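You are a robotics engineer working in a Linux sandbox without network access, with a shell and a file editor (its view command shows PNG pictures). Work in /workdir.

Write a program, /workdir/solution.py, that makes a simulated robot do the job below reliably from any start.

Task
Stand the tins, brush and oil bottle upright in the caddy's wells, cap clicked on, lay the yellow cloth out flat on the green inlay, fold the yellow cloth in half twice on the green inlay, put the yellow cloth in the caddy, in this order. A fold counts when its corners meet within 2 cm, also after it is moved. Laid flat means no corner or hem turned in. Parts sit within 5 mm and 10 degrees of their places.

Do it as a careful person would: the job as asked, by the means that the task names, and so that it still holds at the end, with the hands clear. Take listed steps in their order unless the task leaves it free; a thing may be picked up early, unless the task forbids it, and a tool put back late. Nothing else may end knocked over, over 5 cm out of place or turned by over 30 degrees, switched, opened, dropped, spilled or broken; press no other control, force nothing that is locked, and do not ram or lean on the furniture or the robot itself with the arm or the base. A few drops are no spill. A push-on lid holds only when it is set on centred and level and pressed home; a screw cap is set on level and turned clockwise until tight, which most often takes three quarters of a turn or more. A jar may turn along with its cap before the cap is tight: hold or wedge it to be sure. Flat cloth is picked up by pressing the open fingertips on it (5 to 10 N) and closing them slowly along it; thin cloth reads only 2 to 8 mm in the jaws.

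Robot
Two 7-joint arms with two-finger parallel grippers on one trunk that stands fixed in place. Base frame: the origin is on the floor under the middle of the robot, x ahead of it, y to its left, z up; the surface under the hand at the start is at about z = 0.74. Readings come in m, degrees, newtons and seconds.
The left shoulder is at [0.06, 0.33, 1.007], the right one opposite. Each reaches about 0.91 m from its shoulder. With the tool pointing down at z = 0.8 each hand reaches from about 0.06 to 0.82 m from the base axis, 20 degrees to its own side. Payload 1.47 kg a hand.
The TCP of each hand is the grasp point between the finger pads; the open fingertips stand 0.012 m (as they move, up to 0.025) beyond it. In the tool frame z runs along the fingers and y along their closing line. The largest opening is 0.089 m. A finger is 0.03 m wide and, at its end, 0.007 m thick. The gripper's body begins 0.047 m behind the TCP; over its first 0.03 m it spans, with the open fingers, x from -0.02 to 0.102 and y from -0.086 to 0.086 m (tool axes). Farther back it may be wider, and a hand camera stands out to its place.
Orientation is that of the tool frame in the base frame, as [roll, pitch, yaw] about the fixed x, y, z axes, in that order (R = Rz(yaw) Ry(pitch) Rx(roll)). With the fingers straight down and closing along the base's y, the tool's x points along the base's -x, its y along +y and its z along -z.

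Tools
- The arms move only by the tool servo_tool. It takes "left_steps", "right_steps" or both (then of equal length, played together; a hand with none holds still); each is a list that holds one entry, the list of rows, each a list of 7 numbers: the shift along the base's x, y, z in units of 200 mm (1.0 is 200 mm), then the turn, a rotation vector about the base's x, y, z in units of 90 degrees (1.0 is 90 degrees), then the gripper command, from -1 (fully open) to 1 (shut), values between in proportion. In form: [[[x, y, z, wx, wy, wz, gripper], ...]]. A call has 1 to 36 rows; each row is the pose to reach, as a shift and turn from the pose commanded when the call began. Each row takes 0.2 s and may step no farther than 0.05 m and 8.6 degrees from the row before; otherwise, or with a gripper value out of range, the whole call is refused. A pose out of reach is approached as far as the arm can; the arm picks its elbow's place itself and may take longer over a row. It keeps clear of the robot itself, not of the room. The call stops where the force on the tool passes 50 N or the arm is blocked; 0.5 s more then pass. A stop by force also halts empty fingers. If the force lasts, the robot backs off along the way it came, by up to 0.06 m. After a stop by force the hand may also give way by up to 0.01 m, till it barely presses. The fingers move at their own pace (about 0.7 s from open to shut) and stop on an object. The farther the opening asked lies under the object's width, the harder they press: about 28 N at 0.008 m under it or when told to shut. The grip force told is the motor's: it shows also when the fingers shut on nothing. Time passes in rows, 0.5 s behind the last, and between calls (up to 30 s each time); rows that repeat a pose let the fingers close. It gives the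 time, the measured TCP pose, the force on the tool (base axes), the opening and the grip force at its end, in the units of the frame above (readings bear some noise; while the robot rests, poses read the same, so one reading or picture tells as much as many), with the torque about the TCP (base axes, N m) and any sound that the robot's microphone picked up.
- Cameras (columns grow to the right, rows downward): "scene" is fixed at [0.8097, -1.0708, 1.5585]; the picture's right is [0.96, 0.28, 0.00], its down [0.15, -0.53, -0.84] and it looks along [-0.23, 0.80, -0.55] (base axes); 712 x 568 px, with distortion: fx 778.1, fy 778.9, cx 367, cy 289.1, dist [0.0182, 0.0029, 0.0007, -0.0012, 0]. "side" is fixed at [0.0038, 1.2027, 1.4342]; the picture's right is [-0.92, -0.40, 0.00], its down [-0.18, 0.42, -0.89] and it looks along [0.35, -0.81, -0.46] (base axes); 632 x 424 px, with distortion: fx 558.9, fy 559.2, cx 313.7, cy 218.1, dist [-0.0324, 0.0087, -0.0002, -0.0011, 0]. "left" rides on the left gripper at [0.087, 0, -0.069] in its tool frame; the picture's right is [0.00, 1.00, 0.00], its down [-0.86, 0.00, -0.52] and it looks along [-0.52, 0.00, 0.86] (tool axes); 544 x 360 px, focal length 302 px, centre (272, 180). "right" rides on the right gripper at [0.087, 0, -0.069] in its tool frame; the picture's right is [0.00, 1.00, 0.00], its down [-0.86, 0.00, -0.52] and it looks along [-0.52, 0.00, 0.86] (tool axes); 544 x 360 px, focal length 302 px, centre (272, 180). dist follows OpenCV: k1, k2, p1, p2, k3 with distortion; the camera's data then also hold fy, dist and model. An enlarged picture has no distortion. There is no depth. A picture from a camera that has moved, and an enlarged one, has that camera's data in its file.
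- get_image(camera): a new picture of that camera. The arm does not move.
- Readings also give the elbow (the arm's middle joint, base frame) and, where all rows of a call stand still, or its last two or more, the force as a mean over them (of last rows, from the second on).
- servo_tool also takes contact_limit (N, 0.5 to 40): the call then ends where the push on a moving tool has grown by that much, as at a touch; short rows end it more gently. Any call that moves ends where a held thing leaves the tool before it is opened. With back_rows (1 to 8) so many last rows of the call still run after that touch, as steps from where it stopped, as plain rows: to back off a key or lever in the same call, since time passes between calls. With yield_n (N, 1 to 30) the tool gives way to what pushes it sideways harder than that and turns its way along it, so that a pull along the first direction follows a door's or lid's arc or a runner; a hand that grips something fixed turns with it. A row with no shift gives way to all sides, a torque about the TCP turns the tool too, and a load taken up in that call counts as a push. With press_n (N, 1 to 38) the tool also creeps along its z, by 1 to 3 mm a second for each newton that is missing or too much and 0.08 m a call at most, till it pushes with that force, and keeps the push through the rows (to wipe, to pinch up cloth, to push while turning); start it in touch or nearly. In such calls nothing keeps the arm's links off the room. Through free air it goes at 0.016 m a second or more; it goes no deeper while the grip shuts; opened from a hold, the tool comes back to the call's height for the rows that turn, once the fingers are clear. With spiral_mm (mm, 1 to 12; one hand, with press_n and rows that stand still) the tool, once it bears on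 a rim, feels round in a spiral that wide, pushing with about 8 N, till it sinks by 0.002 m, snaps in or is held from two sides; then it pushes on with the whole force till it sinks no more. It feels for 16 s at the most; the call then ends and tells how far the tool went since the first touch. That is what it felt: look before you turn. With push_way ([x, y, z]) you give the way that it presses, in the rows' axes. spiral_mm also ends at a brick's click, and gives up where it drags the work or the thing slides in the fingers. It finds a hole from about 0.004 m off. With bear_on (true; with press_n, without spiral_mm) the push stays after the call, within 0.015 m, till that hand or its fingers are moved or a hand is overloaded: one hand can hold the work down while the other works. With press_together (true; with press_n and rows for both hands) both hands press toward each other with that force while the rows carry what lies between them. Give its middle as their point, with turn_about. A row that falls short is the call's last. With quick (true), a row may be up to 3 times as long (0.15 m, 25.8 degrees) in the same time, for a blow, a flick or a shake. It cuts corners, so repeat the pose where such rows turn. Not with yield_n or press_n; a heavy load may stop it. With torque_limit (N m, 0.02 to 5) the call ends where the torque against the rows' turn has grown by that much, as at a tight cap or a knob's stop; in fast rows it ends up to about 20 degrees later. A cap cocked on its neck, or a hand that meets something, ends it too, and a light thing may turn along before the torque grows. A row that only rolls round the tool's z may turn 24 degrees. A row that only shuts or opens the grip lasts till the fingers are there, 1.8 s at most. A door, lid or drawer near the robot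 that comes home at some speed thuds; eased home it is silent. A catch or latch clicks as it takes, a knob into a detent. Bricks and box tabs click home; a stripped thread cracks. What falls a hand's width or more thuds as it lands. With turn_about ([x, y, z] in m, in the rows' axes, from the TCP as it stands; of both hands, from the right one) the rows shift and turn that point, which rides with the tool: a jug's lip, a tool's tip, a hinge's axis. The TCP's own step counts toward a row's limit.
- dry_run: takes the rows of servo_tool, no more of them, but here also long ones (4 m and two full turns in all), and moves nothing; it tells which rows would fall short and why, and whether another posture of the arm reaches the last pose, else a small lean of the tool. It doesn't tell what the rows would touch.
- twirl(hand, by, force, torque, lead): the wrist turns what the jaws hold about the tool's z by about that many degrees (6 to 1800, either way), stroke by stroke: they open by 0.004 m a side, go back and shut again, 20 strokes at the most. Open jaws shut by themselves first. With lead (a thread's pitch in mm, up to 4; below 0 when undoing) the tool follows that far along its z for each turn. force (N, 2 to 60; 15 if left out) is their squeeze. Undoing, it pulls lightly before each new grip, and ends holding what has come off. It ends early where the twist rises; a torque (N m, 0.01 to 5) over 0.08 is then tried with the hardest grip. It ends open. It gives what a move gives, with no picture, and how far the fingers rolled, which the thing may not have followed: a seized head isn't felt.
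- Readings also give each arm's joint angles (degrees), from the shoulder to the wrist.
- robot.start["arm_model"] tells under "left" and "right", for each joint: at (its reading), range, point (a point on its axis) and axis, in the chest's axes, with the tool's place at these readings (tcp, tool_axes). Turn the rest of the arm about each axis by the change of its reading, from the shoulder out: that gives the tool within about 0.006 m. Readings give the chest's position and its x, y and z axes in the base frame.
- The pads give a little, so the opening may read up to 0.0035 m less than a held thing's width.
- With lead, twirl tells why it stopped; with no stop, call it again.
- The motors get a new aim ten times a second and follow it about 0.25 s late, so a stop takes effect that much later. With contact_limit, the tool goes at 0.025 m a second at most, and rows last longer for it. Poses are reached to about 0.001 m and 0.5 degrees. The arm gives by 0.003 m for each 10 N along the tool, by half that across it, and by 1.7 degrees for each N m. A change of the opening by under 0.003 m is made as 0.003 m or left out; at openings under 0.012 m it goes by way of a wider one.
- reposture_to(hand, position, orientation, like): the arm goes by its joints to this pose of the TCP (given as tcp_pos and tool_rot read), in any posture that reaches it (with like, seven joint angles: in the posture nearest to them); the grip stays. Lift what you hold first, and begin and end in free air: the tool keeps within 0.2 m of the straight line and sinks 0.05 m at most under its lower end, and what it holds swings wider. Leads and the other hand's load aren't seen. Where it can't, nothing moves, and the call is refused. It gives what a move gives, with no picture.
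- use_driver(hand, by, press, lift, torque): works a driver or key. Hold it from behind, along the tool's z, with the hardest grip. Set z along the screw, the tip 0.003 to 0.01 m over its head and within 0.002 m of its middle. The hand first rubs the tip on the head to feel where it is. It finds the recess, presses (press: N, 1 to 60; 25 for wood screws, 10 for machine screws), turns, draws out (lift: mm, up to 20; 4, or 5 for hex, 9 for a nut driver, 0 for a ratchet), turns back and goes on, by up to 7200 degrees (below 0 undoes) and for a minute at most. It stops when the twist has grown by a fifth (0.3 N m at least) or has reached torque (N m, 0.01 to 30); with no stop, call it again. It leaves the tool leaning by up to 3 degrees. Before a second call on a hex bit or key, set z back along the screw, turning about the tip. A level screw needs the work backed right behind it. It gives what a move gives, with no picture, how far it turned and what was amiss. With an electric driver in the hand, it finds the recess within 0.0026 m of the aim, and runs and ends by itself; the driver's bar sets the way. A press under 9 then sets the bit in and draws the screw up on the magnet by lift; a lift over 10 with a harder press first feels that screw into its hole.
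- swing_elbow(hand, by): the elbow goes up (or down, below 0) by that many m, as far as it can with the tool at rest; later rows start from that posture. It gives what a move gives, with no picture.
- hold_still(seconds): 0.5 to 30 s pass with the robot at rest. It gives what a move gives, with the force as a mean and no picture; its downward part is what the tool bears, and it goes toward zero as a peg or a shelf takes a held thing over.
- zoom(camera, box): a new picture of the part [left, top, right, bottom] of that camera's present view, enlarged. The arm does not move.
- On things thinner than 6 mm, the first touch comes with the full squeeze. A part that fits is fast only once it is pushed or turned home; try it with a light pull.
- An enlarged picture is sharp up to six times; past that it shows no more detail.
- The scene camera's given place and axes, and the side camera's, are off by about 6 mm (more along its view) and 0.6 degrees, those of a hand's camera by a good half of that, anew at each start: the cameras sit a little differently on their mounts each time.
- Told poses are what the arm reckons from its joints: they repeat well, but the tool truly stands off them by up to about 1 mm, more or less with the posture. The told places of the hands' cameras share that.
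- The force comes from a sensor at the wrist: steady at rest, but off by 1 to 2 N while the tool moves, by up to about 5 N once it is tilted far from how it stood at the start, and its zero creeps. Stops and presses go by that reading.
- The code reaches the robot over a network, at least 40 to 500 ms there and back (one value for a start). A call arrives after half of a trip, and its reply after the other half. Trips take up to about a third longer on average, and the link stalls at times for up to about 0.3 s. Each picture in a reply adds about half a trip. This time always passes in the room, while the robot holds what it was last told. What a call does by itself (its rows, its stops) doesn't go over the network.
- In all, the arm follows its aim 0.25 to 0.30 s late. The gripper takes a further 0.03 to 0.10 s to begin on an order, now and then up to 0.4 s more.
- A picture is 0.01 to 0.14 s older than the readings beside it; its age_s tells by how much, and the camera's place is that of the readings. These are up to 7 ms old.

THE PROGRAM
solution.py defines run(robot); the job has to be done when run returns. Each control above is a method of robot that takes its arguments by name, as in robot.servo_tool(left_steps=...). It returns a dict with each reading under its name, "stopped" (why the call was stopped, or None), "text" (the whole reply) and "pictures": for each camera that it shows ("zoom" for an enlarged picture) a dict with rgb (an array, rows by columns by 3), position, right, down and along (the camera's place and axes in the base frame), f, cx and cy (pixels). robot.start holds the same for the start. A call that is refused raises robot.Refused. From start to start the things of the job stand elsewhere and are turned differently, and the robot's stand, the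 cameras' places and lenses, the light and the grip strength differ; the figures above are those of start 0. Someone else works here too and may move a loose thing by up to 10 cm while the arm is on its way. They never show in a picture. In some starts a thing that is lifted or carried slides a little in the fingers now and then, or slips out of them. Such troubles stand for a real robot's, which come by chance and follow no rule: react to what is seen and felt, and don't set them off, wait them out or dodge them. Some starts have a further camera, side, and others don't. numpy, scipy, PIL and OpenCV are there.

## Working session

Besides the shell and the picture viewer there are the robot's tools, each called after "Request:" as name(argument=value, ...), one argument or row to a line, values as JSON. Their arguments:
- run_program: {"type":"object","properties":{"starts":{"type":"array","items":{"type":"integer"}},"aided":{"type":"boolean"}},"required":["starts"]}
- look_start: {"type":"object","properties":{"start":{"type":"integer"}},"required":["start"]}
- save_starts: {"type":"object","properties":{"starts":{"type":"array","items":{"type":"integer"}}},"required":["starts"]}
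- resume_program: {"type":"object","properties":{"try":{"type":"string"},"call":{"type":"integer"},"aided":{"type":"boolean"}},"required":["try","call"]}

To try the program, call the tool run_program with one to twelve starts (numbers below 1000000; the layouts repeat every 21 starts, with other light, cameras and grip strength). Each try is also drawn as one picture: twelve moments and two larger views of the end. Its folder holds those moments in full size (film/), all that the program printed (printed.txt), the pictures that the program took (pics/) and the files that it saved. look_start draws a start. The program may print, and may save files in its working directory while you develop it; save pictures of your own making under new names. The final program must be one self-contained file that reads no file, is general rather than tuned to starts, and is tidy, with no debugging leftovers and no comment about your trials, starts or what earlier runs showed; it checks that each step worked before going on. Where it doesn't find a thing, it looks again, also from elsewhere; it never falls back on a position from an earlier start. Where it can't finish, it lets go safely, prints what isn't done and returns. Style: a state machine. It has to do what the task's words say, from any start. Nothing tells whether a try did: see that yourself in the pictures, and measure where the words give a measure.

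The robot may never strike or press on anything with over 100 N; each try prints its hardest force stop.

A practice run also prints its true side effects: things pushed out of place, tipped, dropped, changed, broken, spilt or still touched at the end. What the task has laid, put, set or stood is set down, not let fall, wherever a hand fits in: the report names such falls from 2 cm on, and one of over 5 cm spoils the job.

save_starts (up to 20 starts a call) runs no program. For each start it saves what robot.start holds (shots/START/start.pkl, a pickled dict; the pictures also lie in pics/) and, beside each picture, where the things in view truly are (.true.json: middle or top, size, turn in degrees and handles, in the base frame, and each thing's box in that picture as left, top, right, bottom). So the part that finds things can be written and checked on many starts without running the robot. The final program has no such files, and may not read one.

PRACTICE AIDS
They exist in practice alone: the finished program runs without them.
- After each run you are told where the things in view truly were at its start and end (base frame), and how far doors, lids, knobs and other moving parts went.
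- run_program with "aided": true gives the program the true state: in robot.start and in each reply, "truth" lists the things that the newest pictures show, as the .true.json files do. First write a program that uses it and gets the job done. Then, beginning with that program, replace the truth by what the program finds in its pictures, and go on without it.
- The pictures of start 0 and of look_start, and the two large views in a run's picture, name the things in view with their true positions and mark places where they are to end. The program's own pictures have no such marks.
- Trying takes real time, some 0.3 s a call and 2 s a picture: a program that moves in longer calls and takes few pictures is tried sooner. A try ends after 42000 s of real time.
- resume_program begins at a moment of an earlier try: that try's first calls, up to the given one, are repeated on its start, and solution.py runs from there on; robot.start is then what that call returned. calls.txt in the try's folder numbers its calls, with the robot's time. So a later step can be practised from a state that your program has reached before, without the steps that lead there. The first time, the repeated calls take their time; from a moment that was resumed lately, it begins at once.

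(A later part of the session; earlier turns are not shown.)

Request:
run_program(
  starts=[100,87,83,84,46,60,66,62,23,37,41,95],
  aided=true,
)

```text
start 100: the program ran to its end; ended at 539 s after 275 calls; force stops 0; side effects: none; picture: runs/123_start100/film.png
truly, at the start (base frame, m): polish tin middle [0.455, -0.178, 0.762], turned 98.0 degrees; wax tin middle [0.471, -0.38, 0.762], turned -143.0 degrees; oil bottle middle [0.408, -0.391, 0.782], turned -76.0 degrees; dusting brush middle [0.482, -0.035, 0.748], turned 11.0 degrees; black bottle cap middle [0.459, -0.27, 0.749], turned -179.0 degrees; yellow cloth middle [0.668, -0.013, 0.76], its own corners [[0.607, 0.038, 0.741], [0.554, -0.003, 0.759], [0.79, -0.078, 0.744], [0.691, 0.086, 0.741]], 23% lying open; green inlay top [0.688, 0.227, 0.74], turned -90.0 degrees; caddy top [0.648, -0.238, 0.745], turned -90.0 degrees; caddy middle [0.648, -0.27, 0.753], turned -90.0 degrees; blue t-shirt middle [0.595, 0.382, 0.762], its own corners (two of the hem, then the upper outer ends) [[0.544, 0.359, 0.743], [0.599, 0.388, 0.742], [0.627, 0.32, 0.741], [0.551, 0.497, 0.741]], the middle of its top edge [0.64, 0.417, 0.742], 22% lying open
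truly, at the end (base frame, m): polish tin middle [0.558, -0.367, 0.767], turned 93.0 degrees; wax tin middle [0.629, -0.367, 0.767], turned -143.0 degrees; oil bottle middle [0.691, -0.368, 0.787], turned -76.0 degrees; dusting brush middle [0.747, -0.368, 0.789], turned 94.0 degrees; black bottle cap middle [0.691, -0.368, 0.822], turned 18.0 degrees; yellow cloth middle [0.668, -0.013, 0.76], its own corners [[0.607, 0.038, 0.741], [0.554, -0.003, 0.759], [0.79, -0.078, 0.744], [0.691, 0.086, 0.741]], 23% lying open; green inlay top [0.688, 0.227, 0.74], turned -90.0 degrees; caddy top [0.648, -0.238, 0.745], turned -90.0 degrees; blue t-shirt middle [0.595, 0.382, 0.762], its own corners (two of the hem, then the upper outer ends) [[0.544, 0.359, 0.743], [0.599, 0.388, 0.742], [0.627, 0.32, 0.741], [0.551, 0.497, 0.741]], the middle of its top edge [0.64, 0.417, 0.742], 22% lying open; caddy middle [0.648, -0.27, 0.753], turned -90.0 degrees
Setback: the right hand did not arrive (stopped in row 21 (right hand): the held thing left the tool; the commanded pose is now the measured one)
Setback: the bottle cap has moved
real 0 Trouble("the right hand cannot look at the cloth's border")
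Not done: the cloth is not folded and in the caddy.

start 87: the program ran to its end; ended at 480 s after 287 calls; force stops 0; side effects: none; picture: runs/123_start87/film.png
truly, at the start (base frame, m): polish tin middle [0.477, -0.29, 0.762], turned -89.0 degrees; wax tin middle [0.443, -0.466, 0.762], turned 124.0 degrees; oil bottle middle [0.481, -0.375, 0.782], turned -159.0 degrees; dusting brush middle [0.534, -0.073, 0.748], turned 31.0 degrees; black bottle cap middle [0.414, -0.381, 0.749], turned 166.0 degrees; yellow cloth middle [0.641, 0.004, 0.762], its own corners [[0.575, 0.069, 0.741], [0.52, -0.007, 0.753], [0.699, -0.084, 0.741], [0.67, 0.06, 0.751]], 22% lying open; green inlay top [0.688, 0.177, 0.74], turned -90.0 degrees; caddy top [0.648, -0.288, 0.745], turned -90.0 degrees; caddy middle [0.648, -0.32, 0.753], turned -90.0 degrees; blue t-shirt middle [0.595, 0.332, 0.762], its own corners (two of the hem, then the upper outer ends) [[0.544, 0.309, 0.743], [0.599, 0.338, 0.742], [0.627, 0.27, 0.741], [0.551, 0.447, 0.741]], the middle of its top edge [0.64, 0.367, 0.742], 22% lying open
truly, at the end (base frame, m): polish tin middle [0.56, -0.418, 0.767], turned -89.0 degrees; wax tin middle [0.628, -0.417, 0.767], turned 125.0 degrees; oil bottle middle [0.691, -0.419, 0.787], turned -159.0 degrees; dusting brush middle [0.747, -0.418, 0.789], turned 60.0 degrees; black bottle cap middle [0.691, -0.419, 0.822], turned -51.0 degrees; yellow cloth middle [0.641, 0.004, 0.762], its own corners [[0.575, 0.069, 0.741], [0.52, -0.007, 0.753], [0.699, -0.084, 0.741], [0.67, 0.06, 0.751]], 22% lying open; green inlay top [0.688, 0.177, 0.74], turned -90.0 degrees; caddy top [0.648, -0.288, 0.745], turned -90.0 degrees;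 blue t-shirt middle [0.595, 0.332, 0.762], its own corners (two of the hem, then the upper outer ends) [[0.544, 0.309, 0.743], [0.599, 0.338, 0.742], [0.627, 0.27, 0.741], [0.551, 0.447, 0.741]], the middle of its top edge [0.64, 0.367, 0.742], 22% lying open; caddy middle [0.648, -0.32, 0.753], turned -90.0 degrees
Setback: the bottle cap has moved
real 0 ValueError('zero-size array to reduction operation maximum which has no identity')
Not done: the cloth is not folded and in the caddy.

start 83: the program ran to its end; ended at 499 s after 270 calls; force stops 0; side effects: none; picture: runs/123_start83/film.png
truly, at the start (base frame, m): polish tin middle [0.336, -0.2, 0.762], turned 108.0 degrees; wax tin middle [0.317, -0.286, 0.762], turned -179.0 degrees; oil bottle middle [0.387, -0.314, 0.782], turned -77.0 degrees; dusting brush middle [0.469, -0.08, 0.748], turned -9.0 degrees; black bottle cap middle [0.307, -0.386, 0.749], turned 92.0 degrees; yellow cloth middle [0.635, 0.002, 0.758], its own corners [[0.563, 0.061, 0.741], [0.508, 0.003, 0.755], [0.723, -0.069, 0.744], [0.689, 0.071, 0.752]], 27% lying open; green inlay top [0.588, 0.227, 0.74], turned -90.0 degrees; caddy top [0.548, -0.238, 0.745], turned -90.0 degrees; caddy middle [0.548, -0.27, 0.753], turned -90.0 degrees; blue t-shirt middle [0.495, 0.382, 0.762], its own corners (two of the hem, then the upper outer ends) [[0.444, 0.359, 0.743], [0.499, 0.388, 0.742], [0.527, 0.32, 0.741], [0.451, 0.497, 0.741]], the middle of its top edge [0.54, 0.417, 0.742], 22% lying open
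truly, at the end (base frame, m): polish tin middle [0.459, -0.367, 0.767], turned 108.0 degrees; wax tin middle [0.527, -0.366, 0.767], turned -180.0 degrees; oil bottle middle [0.591, -0.367, 0.787], turned -77.0 degrees; dusting brush middle [0.646, -0.367, 0.789], turned -90.0 degrees; black bottle cap middle [0.591, -0.367, 0.822], turned 104.0 degrees; yellow cloth middle [0.635, 0.002, 0.758], its own corners [[0.563, 0.061, 0.741], [0.508, 0.003, 0.755], [0.723, -0.069, 0.744], [0.689, 0.071, 0.752]], 27% lying open; green inlay top [0.588, 0.227, 0.74], turned -90.0 degrees; caddy top [0.548, -0.237, 0.745], turned -90.0 degrees; blue t-shirt middle [0.495, 0.382, 0.762], its own corners (two of the hem, then the upper outer ends) [[0.444, 0.359, 0.743], [0.499, 0.388, 0.742], [0.527, 0.32, 0.741], [0.451, 0.497, 0.741]], the middle of its top edge [0.54, 0.417, 0.742], 22% lying open; caddy middle [0.548, -0.27, 0.753], turned -90.0 degrees
  return _methods._mean(a, axis=axis, dtype=dtype,
  ret = ret.dtype.type(ret / rcount)
real 0 ValueError('zero-size array to reduction operation maximum which has no identity')
Not done: the cloth is not folded and in the caddy.

start 84: the program ran to its end; ended at 617 s after 357 calls; force stops 0; side effects: none; picture: runs/123_start84/film.png
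truly, at the start (base frame, m): polish tin middle [0.441, -0.191, 0.762], turned -89.0 degrees; wax tin middle [0.433, -0.266, 0.762], turned 114.0 degrees; oil bottle middle [0.434, -0.341, 0.782], turned -84.0 degrees; dusting brush middle [0.481, -0.003, 0.748], turned 17.0 degrees; black bottle cap middle [0.492, -0.379, 0.749], turned 100.0 degrees; yellow cloth middle [0.631, 0.088, 0.763], its own corners [[0.568, 0.133, 0.741], [0.521, 0.071, 0.753], [0.729, 0.063, 0.744], [0.645, 0.188, 0.741]], 21% lying open; green inlay top [0.688, 0.227, 0.74], turned -90.0 degrees; caddy top [0.648, -0.238, 0.745], turned -90.0 degrees; caddy middle [0.648, -0.27, 0.753], turned -90.0 degrees; blue t-shirt middle [0.595, 0.382, 0.762], its own corners (two of the hem, then the upper outer ends) [[0.544, 0.359, 0.743], [0.599, 0.388, 0.742], [0.627, 0.32, 0.741], [0.551, 0.497, 0.741]], the middle of its top edge [0.64, 0.417, 0.742], 22% lying open
truly, at the end (base frame, m): polish tin middle [0.559, -0.367, 0.767], turned -89.0 degrees; wax tin middle [0.628, -0.367, 0.767], turned 114.0 degrees; oil bottle middle [0.692, -0.368, 0.787], turned -84.0 degrees; dusting brush middle [0.746, -0.368, 0.789], turned -38.0 degrees; black bottle cap middle [0.692, -0.368, 0.822], turned 118.0 degrees; yellow cloth middle [0.631, 0.088, 0.763], its own corners [[0.568, 0.133, 0.741], [0.521, 0.071, 0.753], [0.729, 0.063, 0.744], [0.645, 0.188, 0.741]], 21% lying open; green inlay top [0.688, 0.227, 0.74], turned -90.0 degrees; caddy top [0.648, -0.238, 0.745], turned -90.0 degrees; blue t-shirt middle [0.595, 0.382, 0.762], its own corners (two of the hem, then the upper outer ends) [[0.544, 0.359, 0.743], [0.599, 0.388, 0.742], [0.627, 0.32, 0.741], [0.551, 0.497, 0.741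]], the middle of its top edge [0.64, 0.417, 0.742], 22% lying open; caddy middle [0.648, -0.27, 0.753], turned -90.0 degrees
Setback: the right hand did not arrive (stopped in row 12 (right hand): the held thing left the tool; the commanded pose is now the measured one)
Setback: the bottle cap or a thing near it is not where it was seen
Setback: the bottle cap or a thing near it is not where it was seen
real 0 ValueError('zero-size array to reduction operation maximum which has no identity')
real 1 Trouble("the left hand cannot look at the cloth's border")
Not done: the cloth is not folded and in the caddy.

start 46: the program ran to its end; ended at 501 s after 257 calls; force stops 0; side effects: none; picture: runs/123_start46/film.png
truly, at the start (base frame, m): polish tin middle [0.455, -0.124, 0.762], turned -156.0 degrees; wax tin middle [0.447, -0.205, 0.762], turned 150.0 degrees; oil bottle middle [0.472, -0.319, 0.782], turned -13.0 degrees; dusting brush middle [0.471, 0.047, 0.748], turned -21.0 degrees; black bottle cap middle [0.472, -0.363, 0.749], turned 174.0 degrees; yellow cloth middle [0.668, 0.17, 0.758], its own corners [[0.614, 0.219, 0.741], [0.578, 0.132, 0.756], [0.824, 0.133, 0.747], [0.692, 0.303, 0.741]], 27% lying open; green inlay top [0.688, 0.277, 0.74], turned -90.0 degrees; caddy top [0.648, -0.188, 0.745], turned -90.0 degrees; caddy middle [0.648, -0.22, 0.753], turned -90.0 degrees; blue t-shirt middle [0.595, 0.432, 0.762], its own corners (two of the hem, then the upper outer ends) [[0.544, 0.409, 0.743], [0.599, 0.438, 0.742], [0.627, 0.37, 0.741], [0.551, 0.547, 0.741]], the middle of its top edge [0.64, 0.467, 0.742], 22% lying open
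truly, at the end (base frame, m): polish tin middle [0.56, -0.318, 0.767], turned -156.0 degrees; wax tin middle [0.629, -0.317, 0.767], turned 150.0 degrees; oil bottle middle [0.691, -0.318, 0.787], turned -13.0 degrees; dusting brush middle [0.747, -0.318, 0.789], turned -61.0 degrees; black bottle cap middle [0.691, -0.318, 0.822], turned -122.0 degrees; yellow cloth middle [0.668, 0.17, 0.758], its own corners [[0.614, 0.219, 0.741], [0.578, 0.132, 0.756], [0.824, 0.133, 0.747], [0.692, 0.303, 0.741]], 27% lying open; green inlay top [0.688, 0.277, 0.74], turned -90.0 degrees; caddy top [0.648, -0.188, 0.745], turned -90.0 degrees; blue t-shirt middle [0.595, 0.432, 0.762], its own corners (two of the hem, then the upper outer ends) [[0.544, 0.409, 0.743], [0.599, 0.438, 0.742], [0.627, 0.37, 0.741], [0.551, 0.547, 0.741]], the middle of its top edge [0.64, 0.467, 0.742], 22% lying open
real 0 Trouble("the left hand cannot look at the cloth's border")
Not done: the cloth is not folded and in the caddy.

start 60: the program ran to its end; ended at 565 s after 345 calls; force stops 0; side effects: none; picture: runs/123_start60/film.png
truly, at the start (base frame, m): polish tin middle [0.44, -0.228, 0.762], turned -87.0 degrees; wax tin middle [0.463, -0.407, 0.762], turned -96.0 degrees; oil bottle middle [0.428, -0.479, 0.782], turned 169.0 degrees; dusting brush middle [0.481, -0.057, 0.748], turned -28.0 degrees; black bottle cap middle [0.484, -0.295, 0.749], turned -21.0 degrees; yellow cloth middle [0.683, -0.006, 0.76], its own corners [[0.64, 0.046, 0.741], [0.573, 0.026, 0.759], [0.718, -0.126, 0.741], [0.782, 0.07, 0.742]], 24% lying open; green inlay top [0.688, 0.177, 0.74], turned -90.0 degrees; caddy top [0.648, -0.288, 0.745], turned -90.0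 degrees; caddy middle [0.648, -0.32, 0.753], turned -90.0 degrees
truly, at the end (base frame, m): polish tin middle [0.561, -0.417, 0.767], turned -87.0 degrees; wax tin middle [0.629, -0.416, 0.767], turned -96.0 degrees; oil bottle middle [0.692, -0.416, 0.787], turned 170.0 degrees; dusting brush middle [0.747, -0.417, 0.789], turned -75.0 degrees; black bottle cap middle [0.692, -0.416, 0.822], turned 173.0 degrees; yellow cloth middle [0.683, -0.006, 0.76], its own corners [[0.64, 0.046, 0.741], [0.573, 0.026, 0.759], [0.718, -0.126, 0.741], [0.782, 0.07, 0.742]], 24% lying open; green inlay top [0.688, 0.177, 0.74], turned -90.0 degrees; caddy top [0.649, -0.287, 0.745], turned -90.0 degrees; blue t-shirt middle [0.595, 0.332, 0.762], its own corners (two of the hem, then the upper outer ends) [[0.544, 0.309, 0.743], [0.599, 0.338, 0.742], [0.627, 0.27, 0.741], [0.551, 0.447, 0.741]], the middle of its top edge [0.64, 0.367, 0.742], 22% lying open; caddy middle [0.649, -0.32, 0.753], turned -90.0 degrees
Setback: the right hand did not arrive (stopped in row 13 (right hand): the held thing left the tool; the commanded pose is now the measured one)
real 0 Trouble("the cloth's border was not seen from close by")
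real 1 Trouble("the cloth's border was not seen from close by")
Not done: the cloth is not folded and in the caddy.

start 66: the program ran to its end; ended at 493 s after 258 calls; force stops 0; side effects: none; picture: runs/123_start66/film.png
truly, at the start (base frame, m): polish tin middle [0.477, -0.29, 0.762], turned -89.0 degrees; wax tin middle [0.442, -0.466, 0.762], turned 124.0 degrees; oil bottle middle [0.481, -0.375, 0.782], turned -159.0 degrees; dusting brush middle [0.534, -0.073, 0.748], turned 31.0 degrees; black bottle cap middle [0.413, -0.381, 0.749], turned 166.0 degrees; yellow cloth middle [0.641, 0.004, 0.762], its own corners [[0.575, 0.069, 0.741], [0.52, -0.007, 0.753], [0.699, -0.084, 0.741], [0.67, 0.06, 0.751]], 22% lying open; green inlay top [0.688, 0.177, 0.74], turned -90.0 degrees; caddy top [0.648, -0.288, 0.745], turned -90.0 degrees; caddy middle [0.648, -0.321, 0.753], turned -90.0 degrees; blue t-shirt middle [0.595, 0.332, 0.762], its own corners (two of the hem, then the upper outer ends) [[0.544, 0.309, 0.743], [0.599, 0.338, 0.742], [0.627, 0.27, 0.741], [0.551, 0.447, 0.741]], the middle of its top edge [0.64, 0.367, 0.742], 22% lying open
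truly, at the end (base frame, m): polish tin middle [0.558, -0.418, 0.767], turned -89.0 degrees; wax tin middle [0.628, -0.419, 0.767], turned 125.0 degrees; oil bottle middle [0.691, -0.418, 0.787], turned -159.0 degrees; dusting brush middle [0.746, -0.419, 0.789], turned 60.0 degrees; black bottle cap middle [0.691, -0.418, 0.822], turned -126.0 degrees; yellow cloth middle [0.641, 0.004, 0.762], its own corners [[0.575, 0.069, 0.741], [0.52, -0.007, 0.753], [0.699, -0.084, 0.741], [0.67, 0.06, 0.751]], 22% lying open; green inlay top [0.688, 0.177, 0.74], turned -90.0 degrees; caddy top [0.648, -0.288, 0.745], turned -90.0 degrees; blue t-shirt middle [0.595, 0.332, 0.762], its own corners (two of the hem, then the upper outer ends) [[0.544, 0.309, 0.743], [0.599, 0.338, 0.742], [0.627, 0.27, 0.741], [0.551, 0.447, 0.741]], the middle of its top edge [0.64, 0.367, 0.742], 22% lying open; caddy middle [0.648, -0.321, 0.753], turned -90.0 degrees
real 0 ValueError('zero-size array to reduction operation maximum which has no identity')
Not done: the cloth is not folded and in the caddy.

start 62: the program ran to its end; ended at 482 s after 260 calls; force stops 0; side effects: none; picture: runs/123_start62/film.png
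truly, at the start (base frame, m): polish tin middle [0.336, -0.2, 0.762], turned 108.0 degrees; wax tin middle [0.317, -0.286, 0.762], turned -179.0 degrees; oil bottle middle [0.387, -0.314, 0.782], turned -77.0 degrees; dusting brush middle [0.469, -0.08, 0.748], turned -9.0 degrees; black bottle cap middle [0.307, -0.386, 0.749], turned 92.0 degrees; yellow cloth middle [0.635, 0.002, 0.758], its own corners [[0.563, 0.061, 0.741], [0.508, 0.003, 0.755], [0.723, -0.069, 0.744], [0.689, 0.071, 0.752]], 27% lying open; green inlay top [0.588, 0.227, 0.74], turned -90.0 degrees; caddy top [0.548, -0.238, 0.745], turned -90.0 degrees; caddy middle [0.548, -0.27, 0.753], turned -90.0 degrees; blue t-shirt middle [0.495, 0.382, 0.762], its own corners (two of the hem, then the upper outer ends) [[0.444, 0.359, 0.743], [0.499, 0.388, 0.742], [0.527, 0.32, 0.741], [0.451, 0.497, 0.741]], the middle of its top edge [0.54, 0.417, 0.742], 22% lying open
truly, at the end (base frame, m): polish tin middle [0.46, -0.37, 0.767], turned 107.0 degrees; wax tin middle [0.529, -0.369, 0.767], turned -179.0 degrees; oil bottle middle [0.592, -0.369, 0.787], turned -76.0 degrees; dusting brush middle [0.647, -0.367, 0.789], turned -90.0 degrees; black bottle cap middle [0.592, -0.369, 0.822], turned 64.0 degrees; yellow cloth middle [0.635, 0.002, 0.758], its own corners [[0.563, 0.061, 0.741], [0.508, 0.003, 0.755], [0.723, -0.069, 0.744], [0.689, 0.071, 0.752]], 27% lying open; green inlay top [0.588, 0.227, 0.74], turned -90.0 degrees; caddy top [0.548, -0.238, 0.745], turned -90.0 degrees; blue t-shirt middle [0.495, 0.382, 0.762], its own corners (two of the hem, then the upper outer ends) [[0.444, 0.359, 0.743], [0.499, 0.388, 0.742], [0.527, 0.32, 0.741], [0.451, 0.497, 0.741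]], the middle of its top edge [0.54, 0.417, 0.742], 22% lying open; caddy middle [0.548, -0.271, 0.753], turned -90.0 degrees
  return _methods._mean(a, axis=axis, dtype=dtype,
  ret = ret.dtype.type(ret / rcount)
real 0 ValueError('zero-size array to reduction operation maximum which has no identity')
Not done: the cloth is not folded and in the caddy.

start 23: the program ran to its end; ended at 745 s after 404 calls; force stops 0; side effects: none; picture: runs/123_start23/film.png
truly, at the start (base frame, m): polish tin middle [0.512, -0.211, 0.762], turned -117.0 degrees; wax tin middle [0.519, -0.338, 0.762], turned 34.0 degrees; oil bottle middle [0.472, -0.4, 0.782], turned -4.0 degrees; dusting brush middle [0.526, -0.093, 0.748], turned -3.0 degrees; black bottle cap middle [0.539, -0.406, 0.749], turned -21.0 degrees; yellow cloth middle [0.761, 0.034, 0.759], its own corners [[0.702, 0.039, 0.741], [0.666, -0.016, 0.762], [0.866, -0.01, 0.742], [0.744, 0.146, 0.744]], 21% lying open; green inlay top [0.738, 0.227, 0.74], turned -90.0 degrees; caddy top [0.698, -0.238, 0.745], turned -90.0 degrees
truly, at the end (base frame, m): polish tin middle [0.609, -0.367, 0.767], turned -117.0 degrees; wax tin middle [0.679, -0.368, 0.767], turned 19.0 degrees; oil bottle middle [0.742, -0.368, 0.787], turned -4.0 degrees; dusting brush middle [0.797, -0.367, 0.789], turned -60.0 degrees; black bottle cap middle [0.742, -0.368, 0.822], turned 111.0 degrees; yellow cloth middle [0.761, 0.034, 0.759], its own corners [[0.702, 0.039, 0.741], [0.666, -0.016, 0.762], [0.866, -0.01, 0.742], [0.744, 0.146, 0.744]], 21% lying open; green inlay top [0.738, 0.227, 0.74], turned -90.0 degrees; caddy top [0.698, -0.238, 0.745], turned -90.0 degrees; blue t-shirt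 middle [0.645, 0.382, 0.762], its own corners (two of the hem, then the upper outer ends) [[0.594, 0.359, 0.743], [0.649, 0.388, 0.742], [0.677, 0.32, 0.741], [0.601, 0.497, 0.741]], the middle of its top edge [0.69, 0.417, 0.742], 22% lying open
Setback: the right hand did not arrive (stopped in row 7 (right hand): the held thing left the tool; the commanded pose is now the measured one)
Setback: the right hand did not arrive (stopped in row 8 (right hand): the held thing left the tool; the commanded pose is now the measured one)
Setback: no way was found to carry the oil bottle
Setback: the right hand did not arrive (stopped in row 23 (right hand): the held thing left the tool; the commanded pose is now the measured one)
real 0 Trouble("the cloth's border was not seen from close by")
real 1 Trouble("the left hand cannot look at the cloth's border")
Not done: the cloth is not folded and in the caddy.

start 37: the program ran to its end; ended at 490 s after 288 calls; force stops 0; side effects: none; picture: runs/123_start37/film.png
truly, at the start (base frame, m): polish tin middle [0.455, -0.178, 0.762], turned 98.0 degrees; wax tin middle [0.471, -0.38, 0.762], turned -143.0 degrees; oil bottle middle [0.408, -0.391, 0.782], turned -76.0 degrees; dusting brush middle [0.482, -0.035, 0.748], turned 11.0 degrees; black bottle cap middle [0.459, -0.27, 0.749], turned -179.0 degrees; yellow cloth middle [0.668, -0.013, 0.76], its own corners [[0.607, 0.038, 0.741], [0.554, -0.003, 0.759], [0.79, -0.078, 0.744], [0.691, 0.086, 0.741]], 23% lying open; green inlay top [0.688, 0.227, 0.74], turned -90.0 degrees; caddy top [0.648, -0.238, 0.745], turned -90.0 degrees; caddy middle [0.648, -0.27, 0.753], turned -90.0 degrees
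truly, at the end (base frame, m): polish tin middle [0.56, -0.368, 0.767], turned 97.0 degrees; wax tin middle [0.627, -0.369, 0.767], turned -143.0 degrees; oil bottle middle [0.691, -0.367, 0.787], turned -76.0 degrees; dusting brush middle [0.746, -0.368, 0.789], turned -30.0 degrees; black bottle cap middle [0.691, -0.367, 0.822], turned -94.0 degrees; yellow cloth middle [0.668, -0.013, 0.76], its own corners [[0.607, 0.038, 0.741], [0.554, -0.003, 0.759], [0.79, -0.078, 0.744], [0.691, 0.086, 0.741]], 23% lying open; green inlay top [0.688, 0.227, 0.74], turned -90.0 degrees; caddy top [0.648, -0.238, 0.745], turned -90.0 degrees; blue t-shirt middle [0.595, 0.382, 0.762], its own corners (two of the hem, then the upper outer ends) [[0.544, 0.359, 0.743], [0.599, 0.388, 0.742], [0.627, 0.32, 0.741], [0.551, 0.497, 0.741]], the middle of its top edge [0.64, 0.417, 0.742], 22% lying open; caddy middle [0.648, -0.27, 0.753], turned -90.0 degrees
Setback: the right hand did not arrive (stopped in row 5 (right hand): the held thing left the tool; the commanded pose is now the measured one)
Setback: the brush has moved
real 0 Trouble("the right hand cannot look at the cloth's border")
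Not done: the cloth is not folded and in the caddy.

start 41: the program ran to its end; ended at 460 s after 268 calls; force stops 0; side effects: none; picture: runs/123_start41/film.png
truly, at the start (base frame, m): polish tin middle [0.336, -0.2, 0.762], turned 108.0 degrees; wax tin middle [0.317, -0.286, 0.762], turned -179.0 degrees; oil bottle middle [0.387, -0.314, 0.782], turned -77.0 degrees; dusting brush middle [0.469, -0.08, 0.748], turned -9.0 degrees; black bottle cap middle [0.307, -0.386, 0.749], turned 92.0 degrees; yellow cloth middle [0.635, 0.002, 0.758], its own corners [[0.563, 0.061, 0.741], [0.508, 0.003, 0.755], [0.723, -0.069, 0.744], [0.689, 0.071, 0.752]], 27% lying open; green inlay top [0.588, 0.227, 0.74], turned -90.0 degrees; caddy top [0.548, -0.238, 0.745], turned -90.0 degrees; blue t-shirt middle [0.495, 0.382, 0.762], its own corners (two of the hem, then the upper outer ends) [[0.444, 0.359, 0.743], [0.499, 0.388, 0.742], [0.527, 0.32, 0.741], [0.451, 0.497, 0.741]], the middle of its top edge [0.54, 0.417, 0.742], 22% lying open; caddy middle [0.548, -0.27, 0.753], turned -90.0 degrees
truly, at the end (base frame, m): polish tin middle [0.46, -0.367, 0.767], turned 105.0 degrees; wax tin middle [0.528, -0.368, 0.767], turned -180.0 degrees; oil bottle middle [0.591, -0.368, 0.787], turned -76.0 degrees; dusting brush middle [0.646, -0.367, 0.789], turned -89.0 degrees; black bottle cap middle [0.591, -0.368, 0.822], turned 129.0 degrees; yellow cloth middle [0.635, 0.002, 0.758], its own corners [[0.563, 0.061, 0.741], [0.508, 0.003, 0.755], [0.723, -0.069, 0.744], [0.689, 0.071, 0.752]], 27% lying open; green inlay top [0.588, 0.227, 0.74], turned -90.0 degrees; caddy top [0.548, -0.238, 0.745], turned -90.0 degrees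; blue t-shirt middle [0.495, 0.382, 0.762], its own corners (two of the hem, then the upper outer ends) [[0.444, 0.359, 0.743], [0.499, 0.388, 0.742], [0.527, 0.32, 0.741], [0.451, 0.497, 0.741]], the middle of its top edge [0.54, 0.417, 0.742], 22% lying open; caddy middle [0.548, -0.27, 0.753], turned -90.0 degrees
Setback: the polish tin has moved
real 0 Trouble("the cloth's border was not seen from close by")
Not done: the cloth is not folded and in the caddy.

start 95: the program ran to its end; ended at 460 s after 319 calls; force stops 0; side effects: none; picture: runs/123_start95/film.png
truly, at the start (base frame, m): polish tin middle [0.525, -0.227, 0.762], turned -102.0 degrees; wax tin middle [0.493, -0.313, 0.762], turned 132.0 degrees; oil bottle middle [0.501, -0.389, 0.782], turned -81.0 degrees; dusting brush middle [0.632, -0.111, 0.748], turned -24.0 degrees; black bottle cap middle [0.548, -0.379, 0.749], turned -19.0 degrees; yellow cloth middle [0.71, 0.01, 0.758], its own corners [[0.659, 0.048, 0.741], [0.607, 0.021, 0.768], [0.769, -0.113, 0.742], [0.78, 0.117, 0.744]], 26% lying open; green inlay top [0.738, 0.177, 0.74], turned -90.0 degrees; caddy top [0.698, -0.288, 0.745], turned -90.0 degrees; caddy middle [0.698, -0.32, 0.753], turned -90.0 degrees
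truly, at the end (base frame, m): polish tin middle [0.609, -0.419, 0.767], turned -102.0 degrees; wax tin middle [0.678, -0.419, 0.767], turned 131.0 degrees; oil bottle middle [0.741, -0.419, 0.787], turned -81.0 degrees; dusting brush middle [0.795, -0.419, 0.789], turned -60.0 degrees; black bottle cap middle [0.741, -0.419, 0.822], turned 114.0 degrees; yellow cloth middle [0.71, 0.01, 0.758], its own corners [[0.659, 0.048, 0.741], [0.607, 0.021, 0.768], [0.769, -0.113, 0.742], [0.78, 0.117, 0.744]], 26% lying open; green inlay top [0.738, 0.177, 0.74], turned -90.0 degrees; caddy top [0.698, -0.288, 0.745], turned -90.0 degrees; blue t-shirt middle [0.645, 0.332, 0.762], its own corners (two of the hem, then the upper outer ends) [[0.594, 0.309, 0.743], [0.649, 0.338, 0.742], [0.677, 0.27, 0.741], [0.601, 0.447, 0.741]], the middle of its top edge [0.69, 0.367, 0.742], 22% lying open
Setback: no way was found to carry the oil bottle
real 0 Trouble("the left hand cannot look at the cloth's border")
real 1 Trouble("the right hand cannot look at the cloth's border")
Not done: the cloth is not folded and in the caddy.
```

```bash
cd /workdir && ls src dev | head -120 && cat dev/mk.sh dev/final.sh && wc -l src/*
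```

```text
dev:
a.png
b.png
base0.py
cal.py
cal2.py
cal3.py
cloth1.py
corr10.pkl
corr14.pkl
corr17.pkl
corr2.pkl
corr6.pkl
crn.py
cz.py
deadend.py
debug.py
e1.py
e10.py
e2.py
e3.py
e4.py
e5.py
e6.py
e7.py
e8.py
e9.py
ed.py
env.py
f2.py
f2tab.py
final.sh
final_110.py
final_38000.py
fitcaddy.py
flow.py
fs.py
full.py
gp.py
hz.py
job.sh
jobs.txt
kv.py
l1.py
l2.py
l3.py
l4.py
l5.py
l6.py
l7.py
l8.py
lab0.py
lab1.py
lab18.py
lab19.py
lab2.py
lab20.py
lab21.py
ld.py
lf.py
lg.py
lh.py
li.py
lowv.py
lq.py
ls.py
m1.py
m10.py
m11.py
m12.py
m13.py
m14.py
m15.py
m16.py
m17.py
m2.py
m20.py
m21.py
m22.py
m23.py
m24.py
m25.py
m26.py
m27.py
m28.py
m29.py
m3.py
m30.py
m31.py
m32.py
m33.py
m4.py
m5.py
m6.py
m7.py
m8.py
m9.py
ma.py
mb.py
mc.py
md.py
mf.py
mk.sh
mont.py
old_folder.py
old_folder2.py
pl1.py
res.sh
rigid.py
rounds.py
rum.py
sheet.py
sheets.py
shots.py
show.py
src_109
src_ctx14
src_ctx15
src_ctx16
src_ctx17
#!/bin/bash
cd /workdir; cat src/*.py dev/debug.py "$@" > solution.py; python3 -c "import ast;ast.parse(open('solution.py').read())"
#!/bin/bash
cd /workdir; cat src/*.py | grep -v '#DBG' > /tmp/final.py; python3 -c "import ast;ast.parse(open('/tmp/final.py').read())"
   350 src/10_motion.py
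   210 src/20_camera.py
    80 src/30_edges.py
   157 src/40_shapes.py
   158 src/50_room.py
   123 src/55_scout.py
   125 src/60_grips.py
   283 src/65_stower.py
   244 src/70_cloth.py
   304 src/75_pincher.py
   350 src/80_folder.py
   245 src/90_job.py
  2629 total
```

```bash
cd /workdir && cat src/90_job.py
```

```text
# ----------------------------------------------------------------------------
# The job, as a state machine: each state does one step, checks it and names the next state
# ----------------------------------------------------------------------------

class Job:
    SETBACKS, CLOTH_SETBACKS, TAKES, ROUNDS = 14, 60, 16, 150
    PATIENCE = 38000
    SLANTS = ((0, -15, -30), (-15, -30, 0), (15, 0, -30))
    BITES = (0.023, 0.02, 0.016)

    def __init__(self, robot):
        self.arms, self.room = Arms(robot), Room()
        self.scout = Scout(self.arms, Eyes(self.arms), self.room)
        self.stower, self.folder = Stower(self.scout), Folder(self.scout)
        self.setbacks, self.takes, self.tries = (collections.Counter() for _ in range(3))
        self.part = self.held = self.sheet = None
        self.clicked = self.was_flat = self.done = False
        self.folds = self.rounds = 0
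        self.unflat = []
        self.began = time.monotonic()

    def run(self):
        state = self.get_ready
        while state:
            log('=====', state.__name__, self.part and self.part.name, _N[0])  #DBG
            self.tries[state] += 1
            try:
                state = state()
            except (Trouble, ValueError) as trouble:
                state = self.recover(state, trouble)

    def recover(self, state, trouble):
        """Empties the hands and takes the job up again by looking, unless this step has failed too often."""
        print(f"Setback: {trouble}")
        log('TROUBLE', trouble)  #DBG
        self.setbacks.update((self.part, state))
        try:
            for hand in HANDS:
                self.arms.unlock(hand)
            if self.stower.holds():
                self.stower.put_back()
            elif self.stower.route:
                self.stower.let_go()
            elif self.folder.inlay:
                self.folder.bring_back()
            self.arms.part()
        except Trouble as more:
            print(f"Setback: {more}")
        if self.setbacks[self.part] > (self.SETBACKS if self.part else self.CLOTH_SETBACKS):
            return self.finish
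        if self.room.caddy is None:
            return self.get_ready
        if self.part:
            return self.search_part
        return self.look_at_cloth if self.folder.inlay else self.find_inlay

    def get_ready(self):
        self.scout.travel({"left": Scout.PARKED["left"], "right": viewing((0.5, -0.27, self.room.table), 0.48, 90)})
        self.scout.measure_caddy()
        return self.next_part

    # The tins, the brush, the bottle and its cap

    def next_part(self):
        self.part = next((shape for shape in PARTS if shape not in self.room.stowed), None)
        if self.part is None:
            return self.find_inlay
        return self.locate_part if self.part in self.room.places else self.search_part

    def search_part(self):
        self.stower.survey(self.part)
        return self.locate_part

    def locate_part(self):
        guess = self.room.places[self.part][0]
        if not self.stower.locate(self.part, self.SLANTS[self.setbacks[self.part] % 3]):
            self.room.misses[self.part].append(guess)
            raise Trouble(f"the {self.part.name} or a thing near it is not where it was seen")
        (centre, axis), goal = self.room.places[self.part], self.room.goal(self.part)
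        return self.check_part if norm(centre - goal[0]) < 0.004 and axis[2] > 0.98 else self.take_part

    def take_part(self):
        self.takes[self.part] += 1
        if self.takes[self.part] > self.TAKES:
            return self.finish
        if not self.stower.plan(self.part):
            return self.free_part
        self.held = self.stower.pick(self.part)
        return self.carry_part

    def free_part(self):
        self.stower.nudge(self.part)
        return self.search_part

    def carry_part(self):
        self.stower.carry(self.part)
        self.held = self.stower.regard_held(self.part, self.held)
        return self.put_part

    def put_part(self):
        goal = self.stower.route.goal
        self.stower.put(self.part, self.held, goal)
        return self.locate_part if self.room.caddy.over_tray(goal[0]) else self.check_part

    def check_part(self):
        if not self.stower.is_home(self.part):
            self.scout.measure_caddy()
            if not self.stower.is_home(self.part, (-25, 20)):
                raise Trouble(f"the {self.part.name} does not stand in its place")
        if self.part is CAP and not self.clicked:
            return self.click_cap
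        self.room.stowed.append(self.part)
        return self.next_part

    def click_cap(self):
        self.clicked = self.stower.press_cap()
        if not self.clicked:
            raise Trouble("the cap was not heard to click")
        return self.check_part

    # The cloth

    def find_inlay(self):
        self.scout.park("right")
        self.scout.calibrate_left()
        self.folder.find_inlay()
        return self.look_at_cloth

    def look_at_cloth(self):
        """Checks the last step on the cloth, and goes back as far as is needed if it did not work."""
        sheet = self.sheet = self.folder.look()
        while self.folds and sheet.misfit(self.folds) > MISFIT[self.folds]:
            self.folds -= 1
        if self.rounds > self.ROUNDS or time.monotonic() - self.began > self.PATIENCE:
            return self.finish
        if self.folds == 1 and self.tries[self.fold_cloth_again] > 2 or self.tries[self.stow_cloth] > 5:
            self.folds = 0
        if self.folds == 2 and self.room.caddy.over_tray(at(sheet.middle, 0)):
            return self.check_cloth
        if self.folds == 2:
            return self.stow_cloth if self.tries[self.check_corners] else self.check_corners
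        return self.fold_cloth_again if self.folds == 1 else self.judge_cloth

    def judge_cloth(self):
        """What the unfolded cloth needs to lie flat and square on the inlay."""
        sheet, overhang = self.sheet, self.folder.inlay.overhang(self.sheet.border)
        laid_out = sheet.area > 0.96 * LONG * SHORT and sheet.length() > sheet.width()
        if not self.tries[self.settle_cloth] and (overhang[0] > 0.018 or laid_out and overhang.max() > 0.002):
            return self.settle_cloth
        self.was_flat &= sheet.area > 0.85 * LONG * SHORT
        if laid_out and overhang.max() < 0.008:
            creased = self.folder.creased
            if sheet.flat:
                self.was_flat, self.unflat = True, []
            prepared = creased["far"] or self.setbacks[self.crease_cloth] > 5
            if prepared and self.was_flat and sheet.foldable and self.tries[self.fold_cloth] < 4:
                return self.square_cloth if abs(sheet.skew) > 0.003 and self.tries[self.square_cloth] < 2 else self.fold_cloth
            if not creased["near"] and max(sheet.shortfalls()[2:4]) < 0.008 and self.tries[self.crease_cloth] < 2:
                return self.crease_cloth
        return self.spread_cloth

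    def spread_cloth(self):
        """Lays the cloth out anew: by two corners, by a hem that keeps standing up,
        or by one corner where it lies doubled or gets no more open."""
        self.rounds += 1
        self.tries.clear()
        self.unflat.append(self.sheet)
        areas = [sheet.area / (LONG * SHORT) for sheet in self.unflat]
        stuck = len(areas) > 3 and np.ptp(areas[-3:]) < 0.04 and areas[-1] < 0.92
        if stuck or self.sheet.doubled or len(areas) > 10:
            self.unflat = []
            self.folder.shake_out(self.sheet)
        elif sum(sheet.hemmed for sheet in self.unflat[-4:]) == 4 and areas[-1] > areas[-2]:
            self.unflat = []
            self.folder.unhem(self.sheet)
        else:
            self.folder.spread(self.sheet)
        return self.look_at_cloth

    def settle_cloth(self):
        self.folder.settle(self.sheet)
        return self.look_at_cloth

    def crease_cloth(self):
        self.folder.crease(self.sheet)
        return self.look_at_cloth

    def square_cloth(self):
        self.folder.square(self.sheet)
        return self.look_at_cloth

    def pinch_force(self, state):
        """A light press, under which the layers stay together; a firmer one each time that it has not held."""
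        self.rounds += self.tries[state] > 1
        return min(3 + 1.5 * self.tries[state], 10)

    def fold_cloth(self):
        self.folds = 1
        self.folder.fold_first(self.sheet, self.pinch_force(self.fold_cloth) + 1)
        return self.look_at_cloth

    def fold_cloth_again(self):
        """Folds it with the flatter corners on top, unless corners stand up too far to meet."""
        right, left = (self.folder.gape(self.sheet, 0, aside) for aside in (0, 1))
        if max(right, left) > GAPE[1]:
            self.folds = 0
            return self.spread_cloth
        self.folds = 2
        self.folder.fold_second(self.sheet, 1 if left < right else -1, self.pinch_force(self.fold_cloth_again))
        return self.look_at_cloth

    def check_corners(self):
        if self.folder.gape(self.sheet, 0, int(self.folder.top < 0)) < GAPE[2]:
            return self.stow_cloth
        self.folds = 0
        return self.spread_cloth

    def stow_cloth(self):
        self.scout.park("left")
        if not self.scout.caddy_stands(self.folder.view_tray()):
            self.scout.measure_caddy()
            return self.look_at_cloth
        tries = self.tries[self.stow_cloth]
        taken = self.folder.stow(self.sheet, self.BITES[tries % 3], 4 + self.pinch_force(self.stow_cloth) / 4, tries < 4)
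        return self.check_cloth if taken else self.look_at_cloth

    def check_cloth(self):
        self.done = self.folder.lies_in_tray()
        self.folds = 0
        return self.finish if self.done else self.look_at_cloth

    def finish(self):
        """Clears the hands and tells what is left undone."""
        with contextlib.suppress(Trouble):
            self.scout.park(*HANDS)
        undone = [f"the {shape.name} is not in its place" for shape in PARTS if shape not in self.room.stowed]
        undone += ["the cloth is not folded and in the caddy"] * (not self.done)
        print("Not done: " + "; ".join(undone) + "." if undone else "The job is done.")


def run(robot):
    truth0(robot)  #DBG
    Job(robot).run()
```

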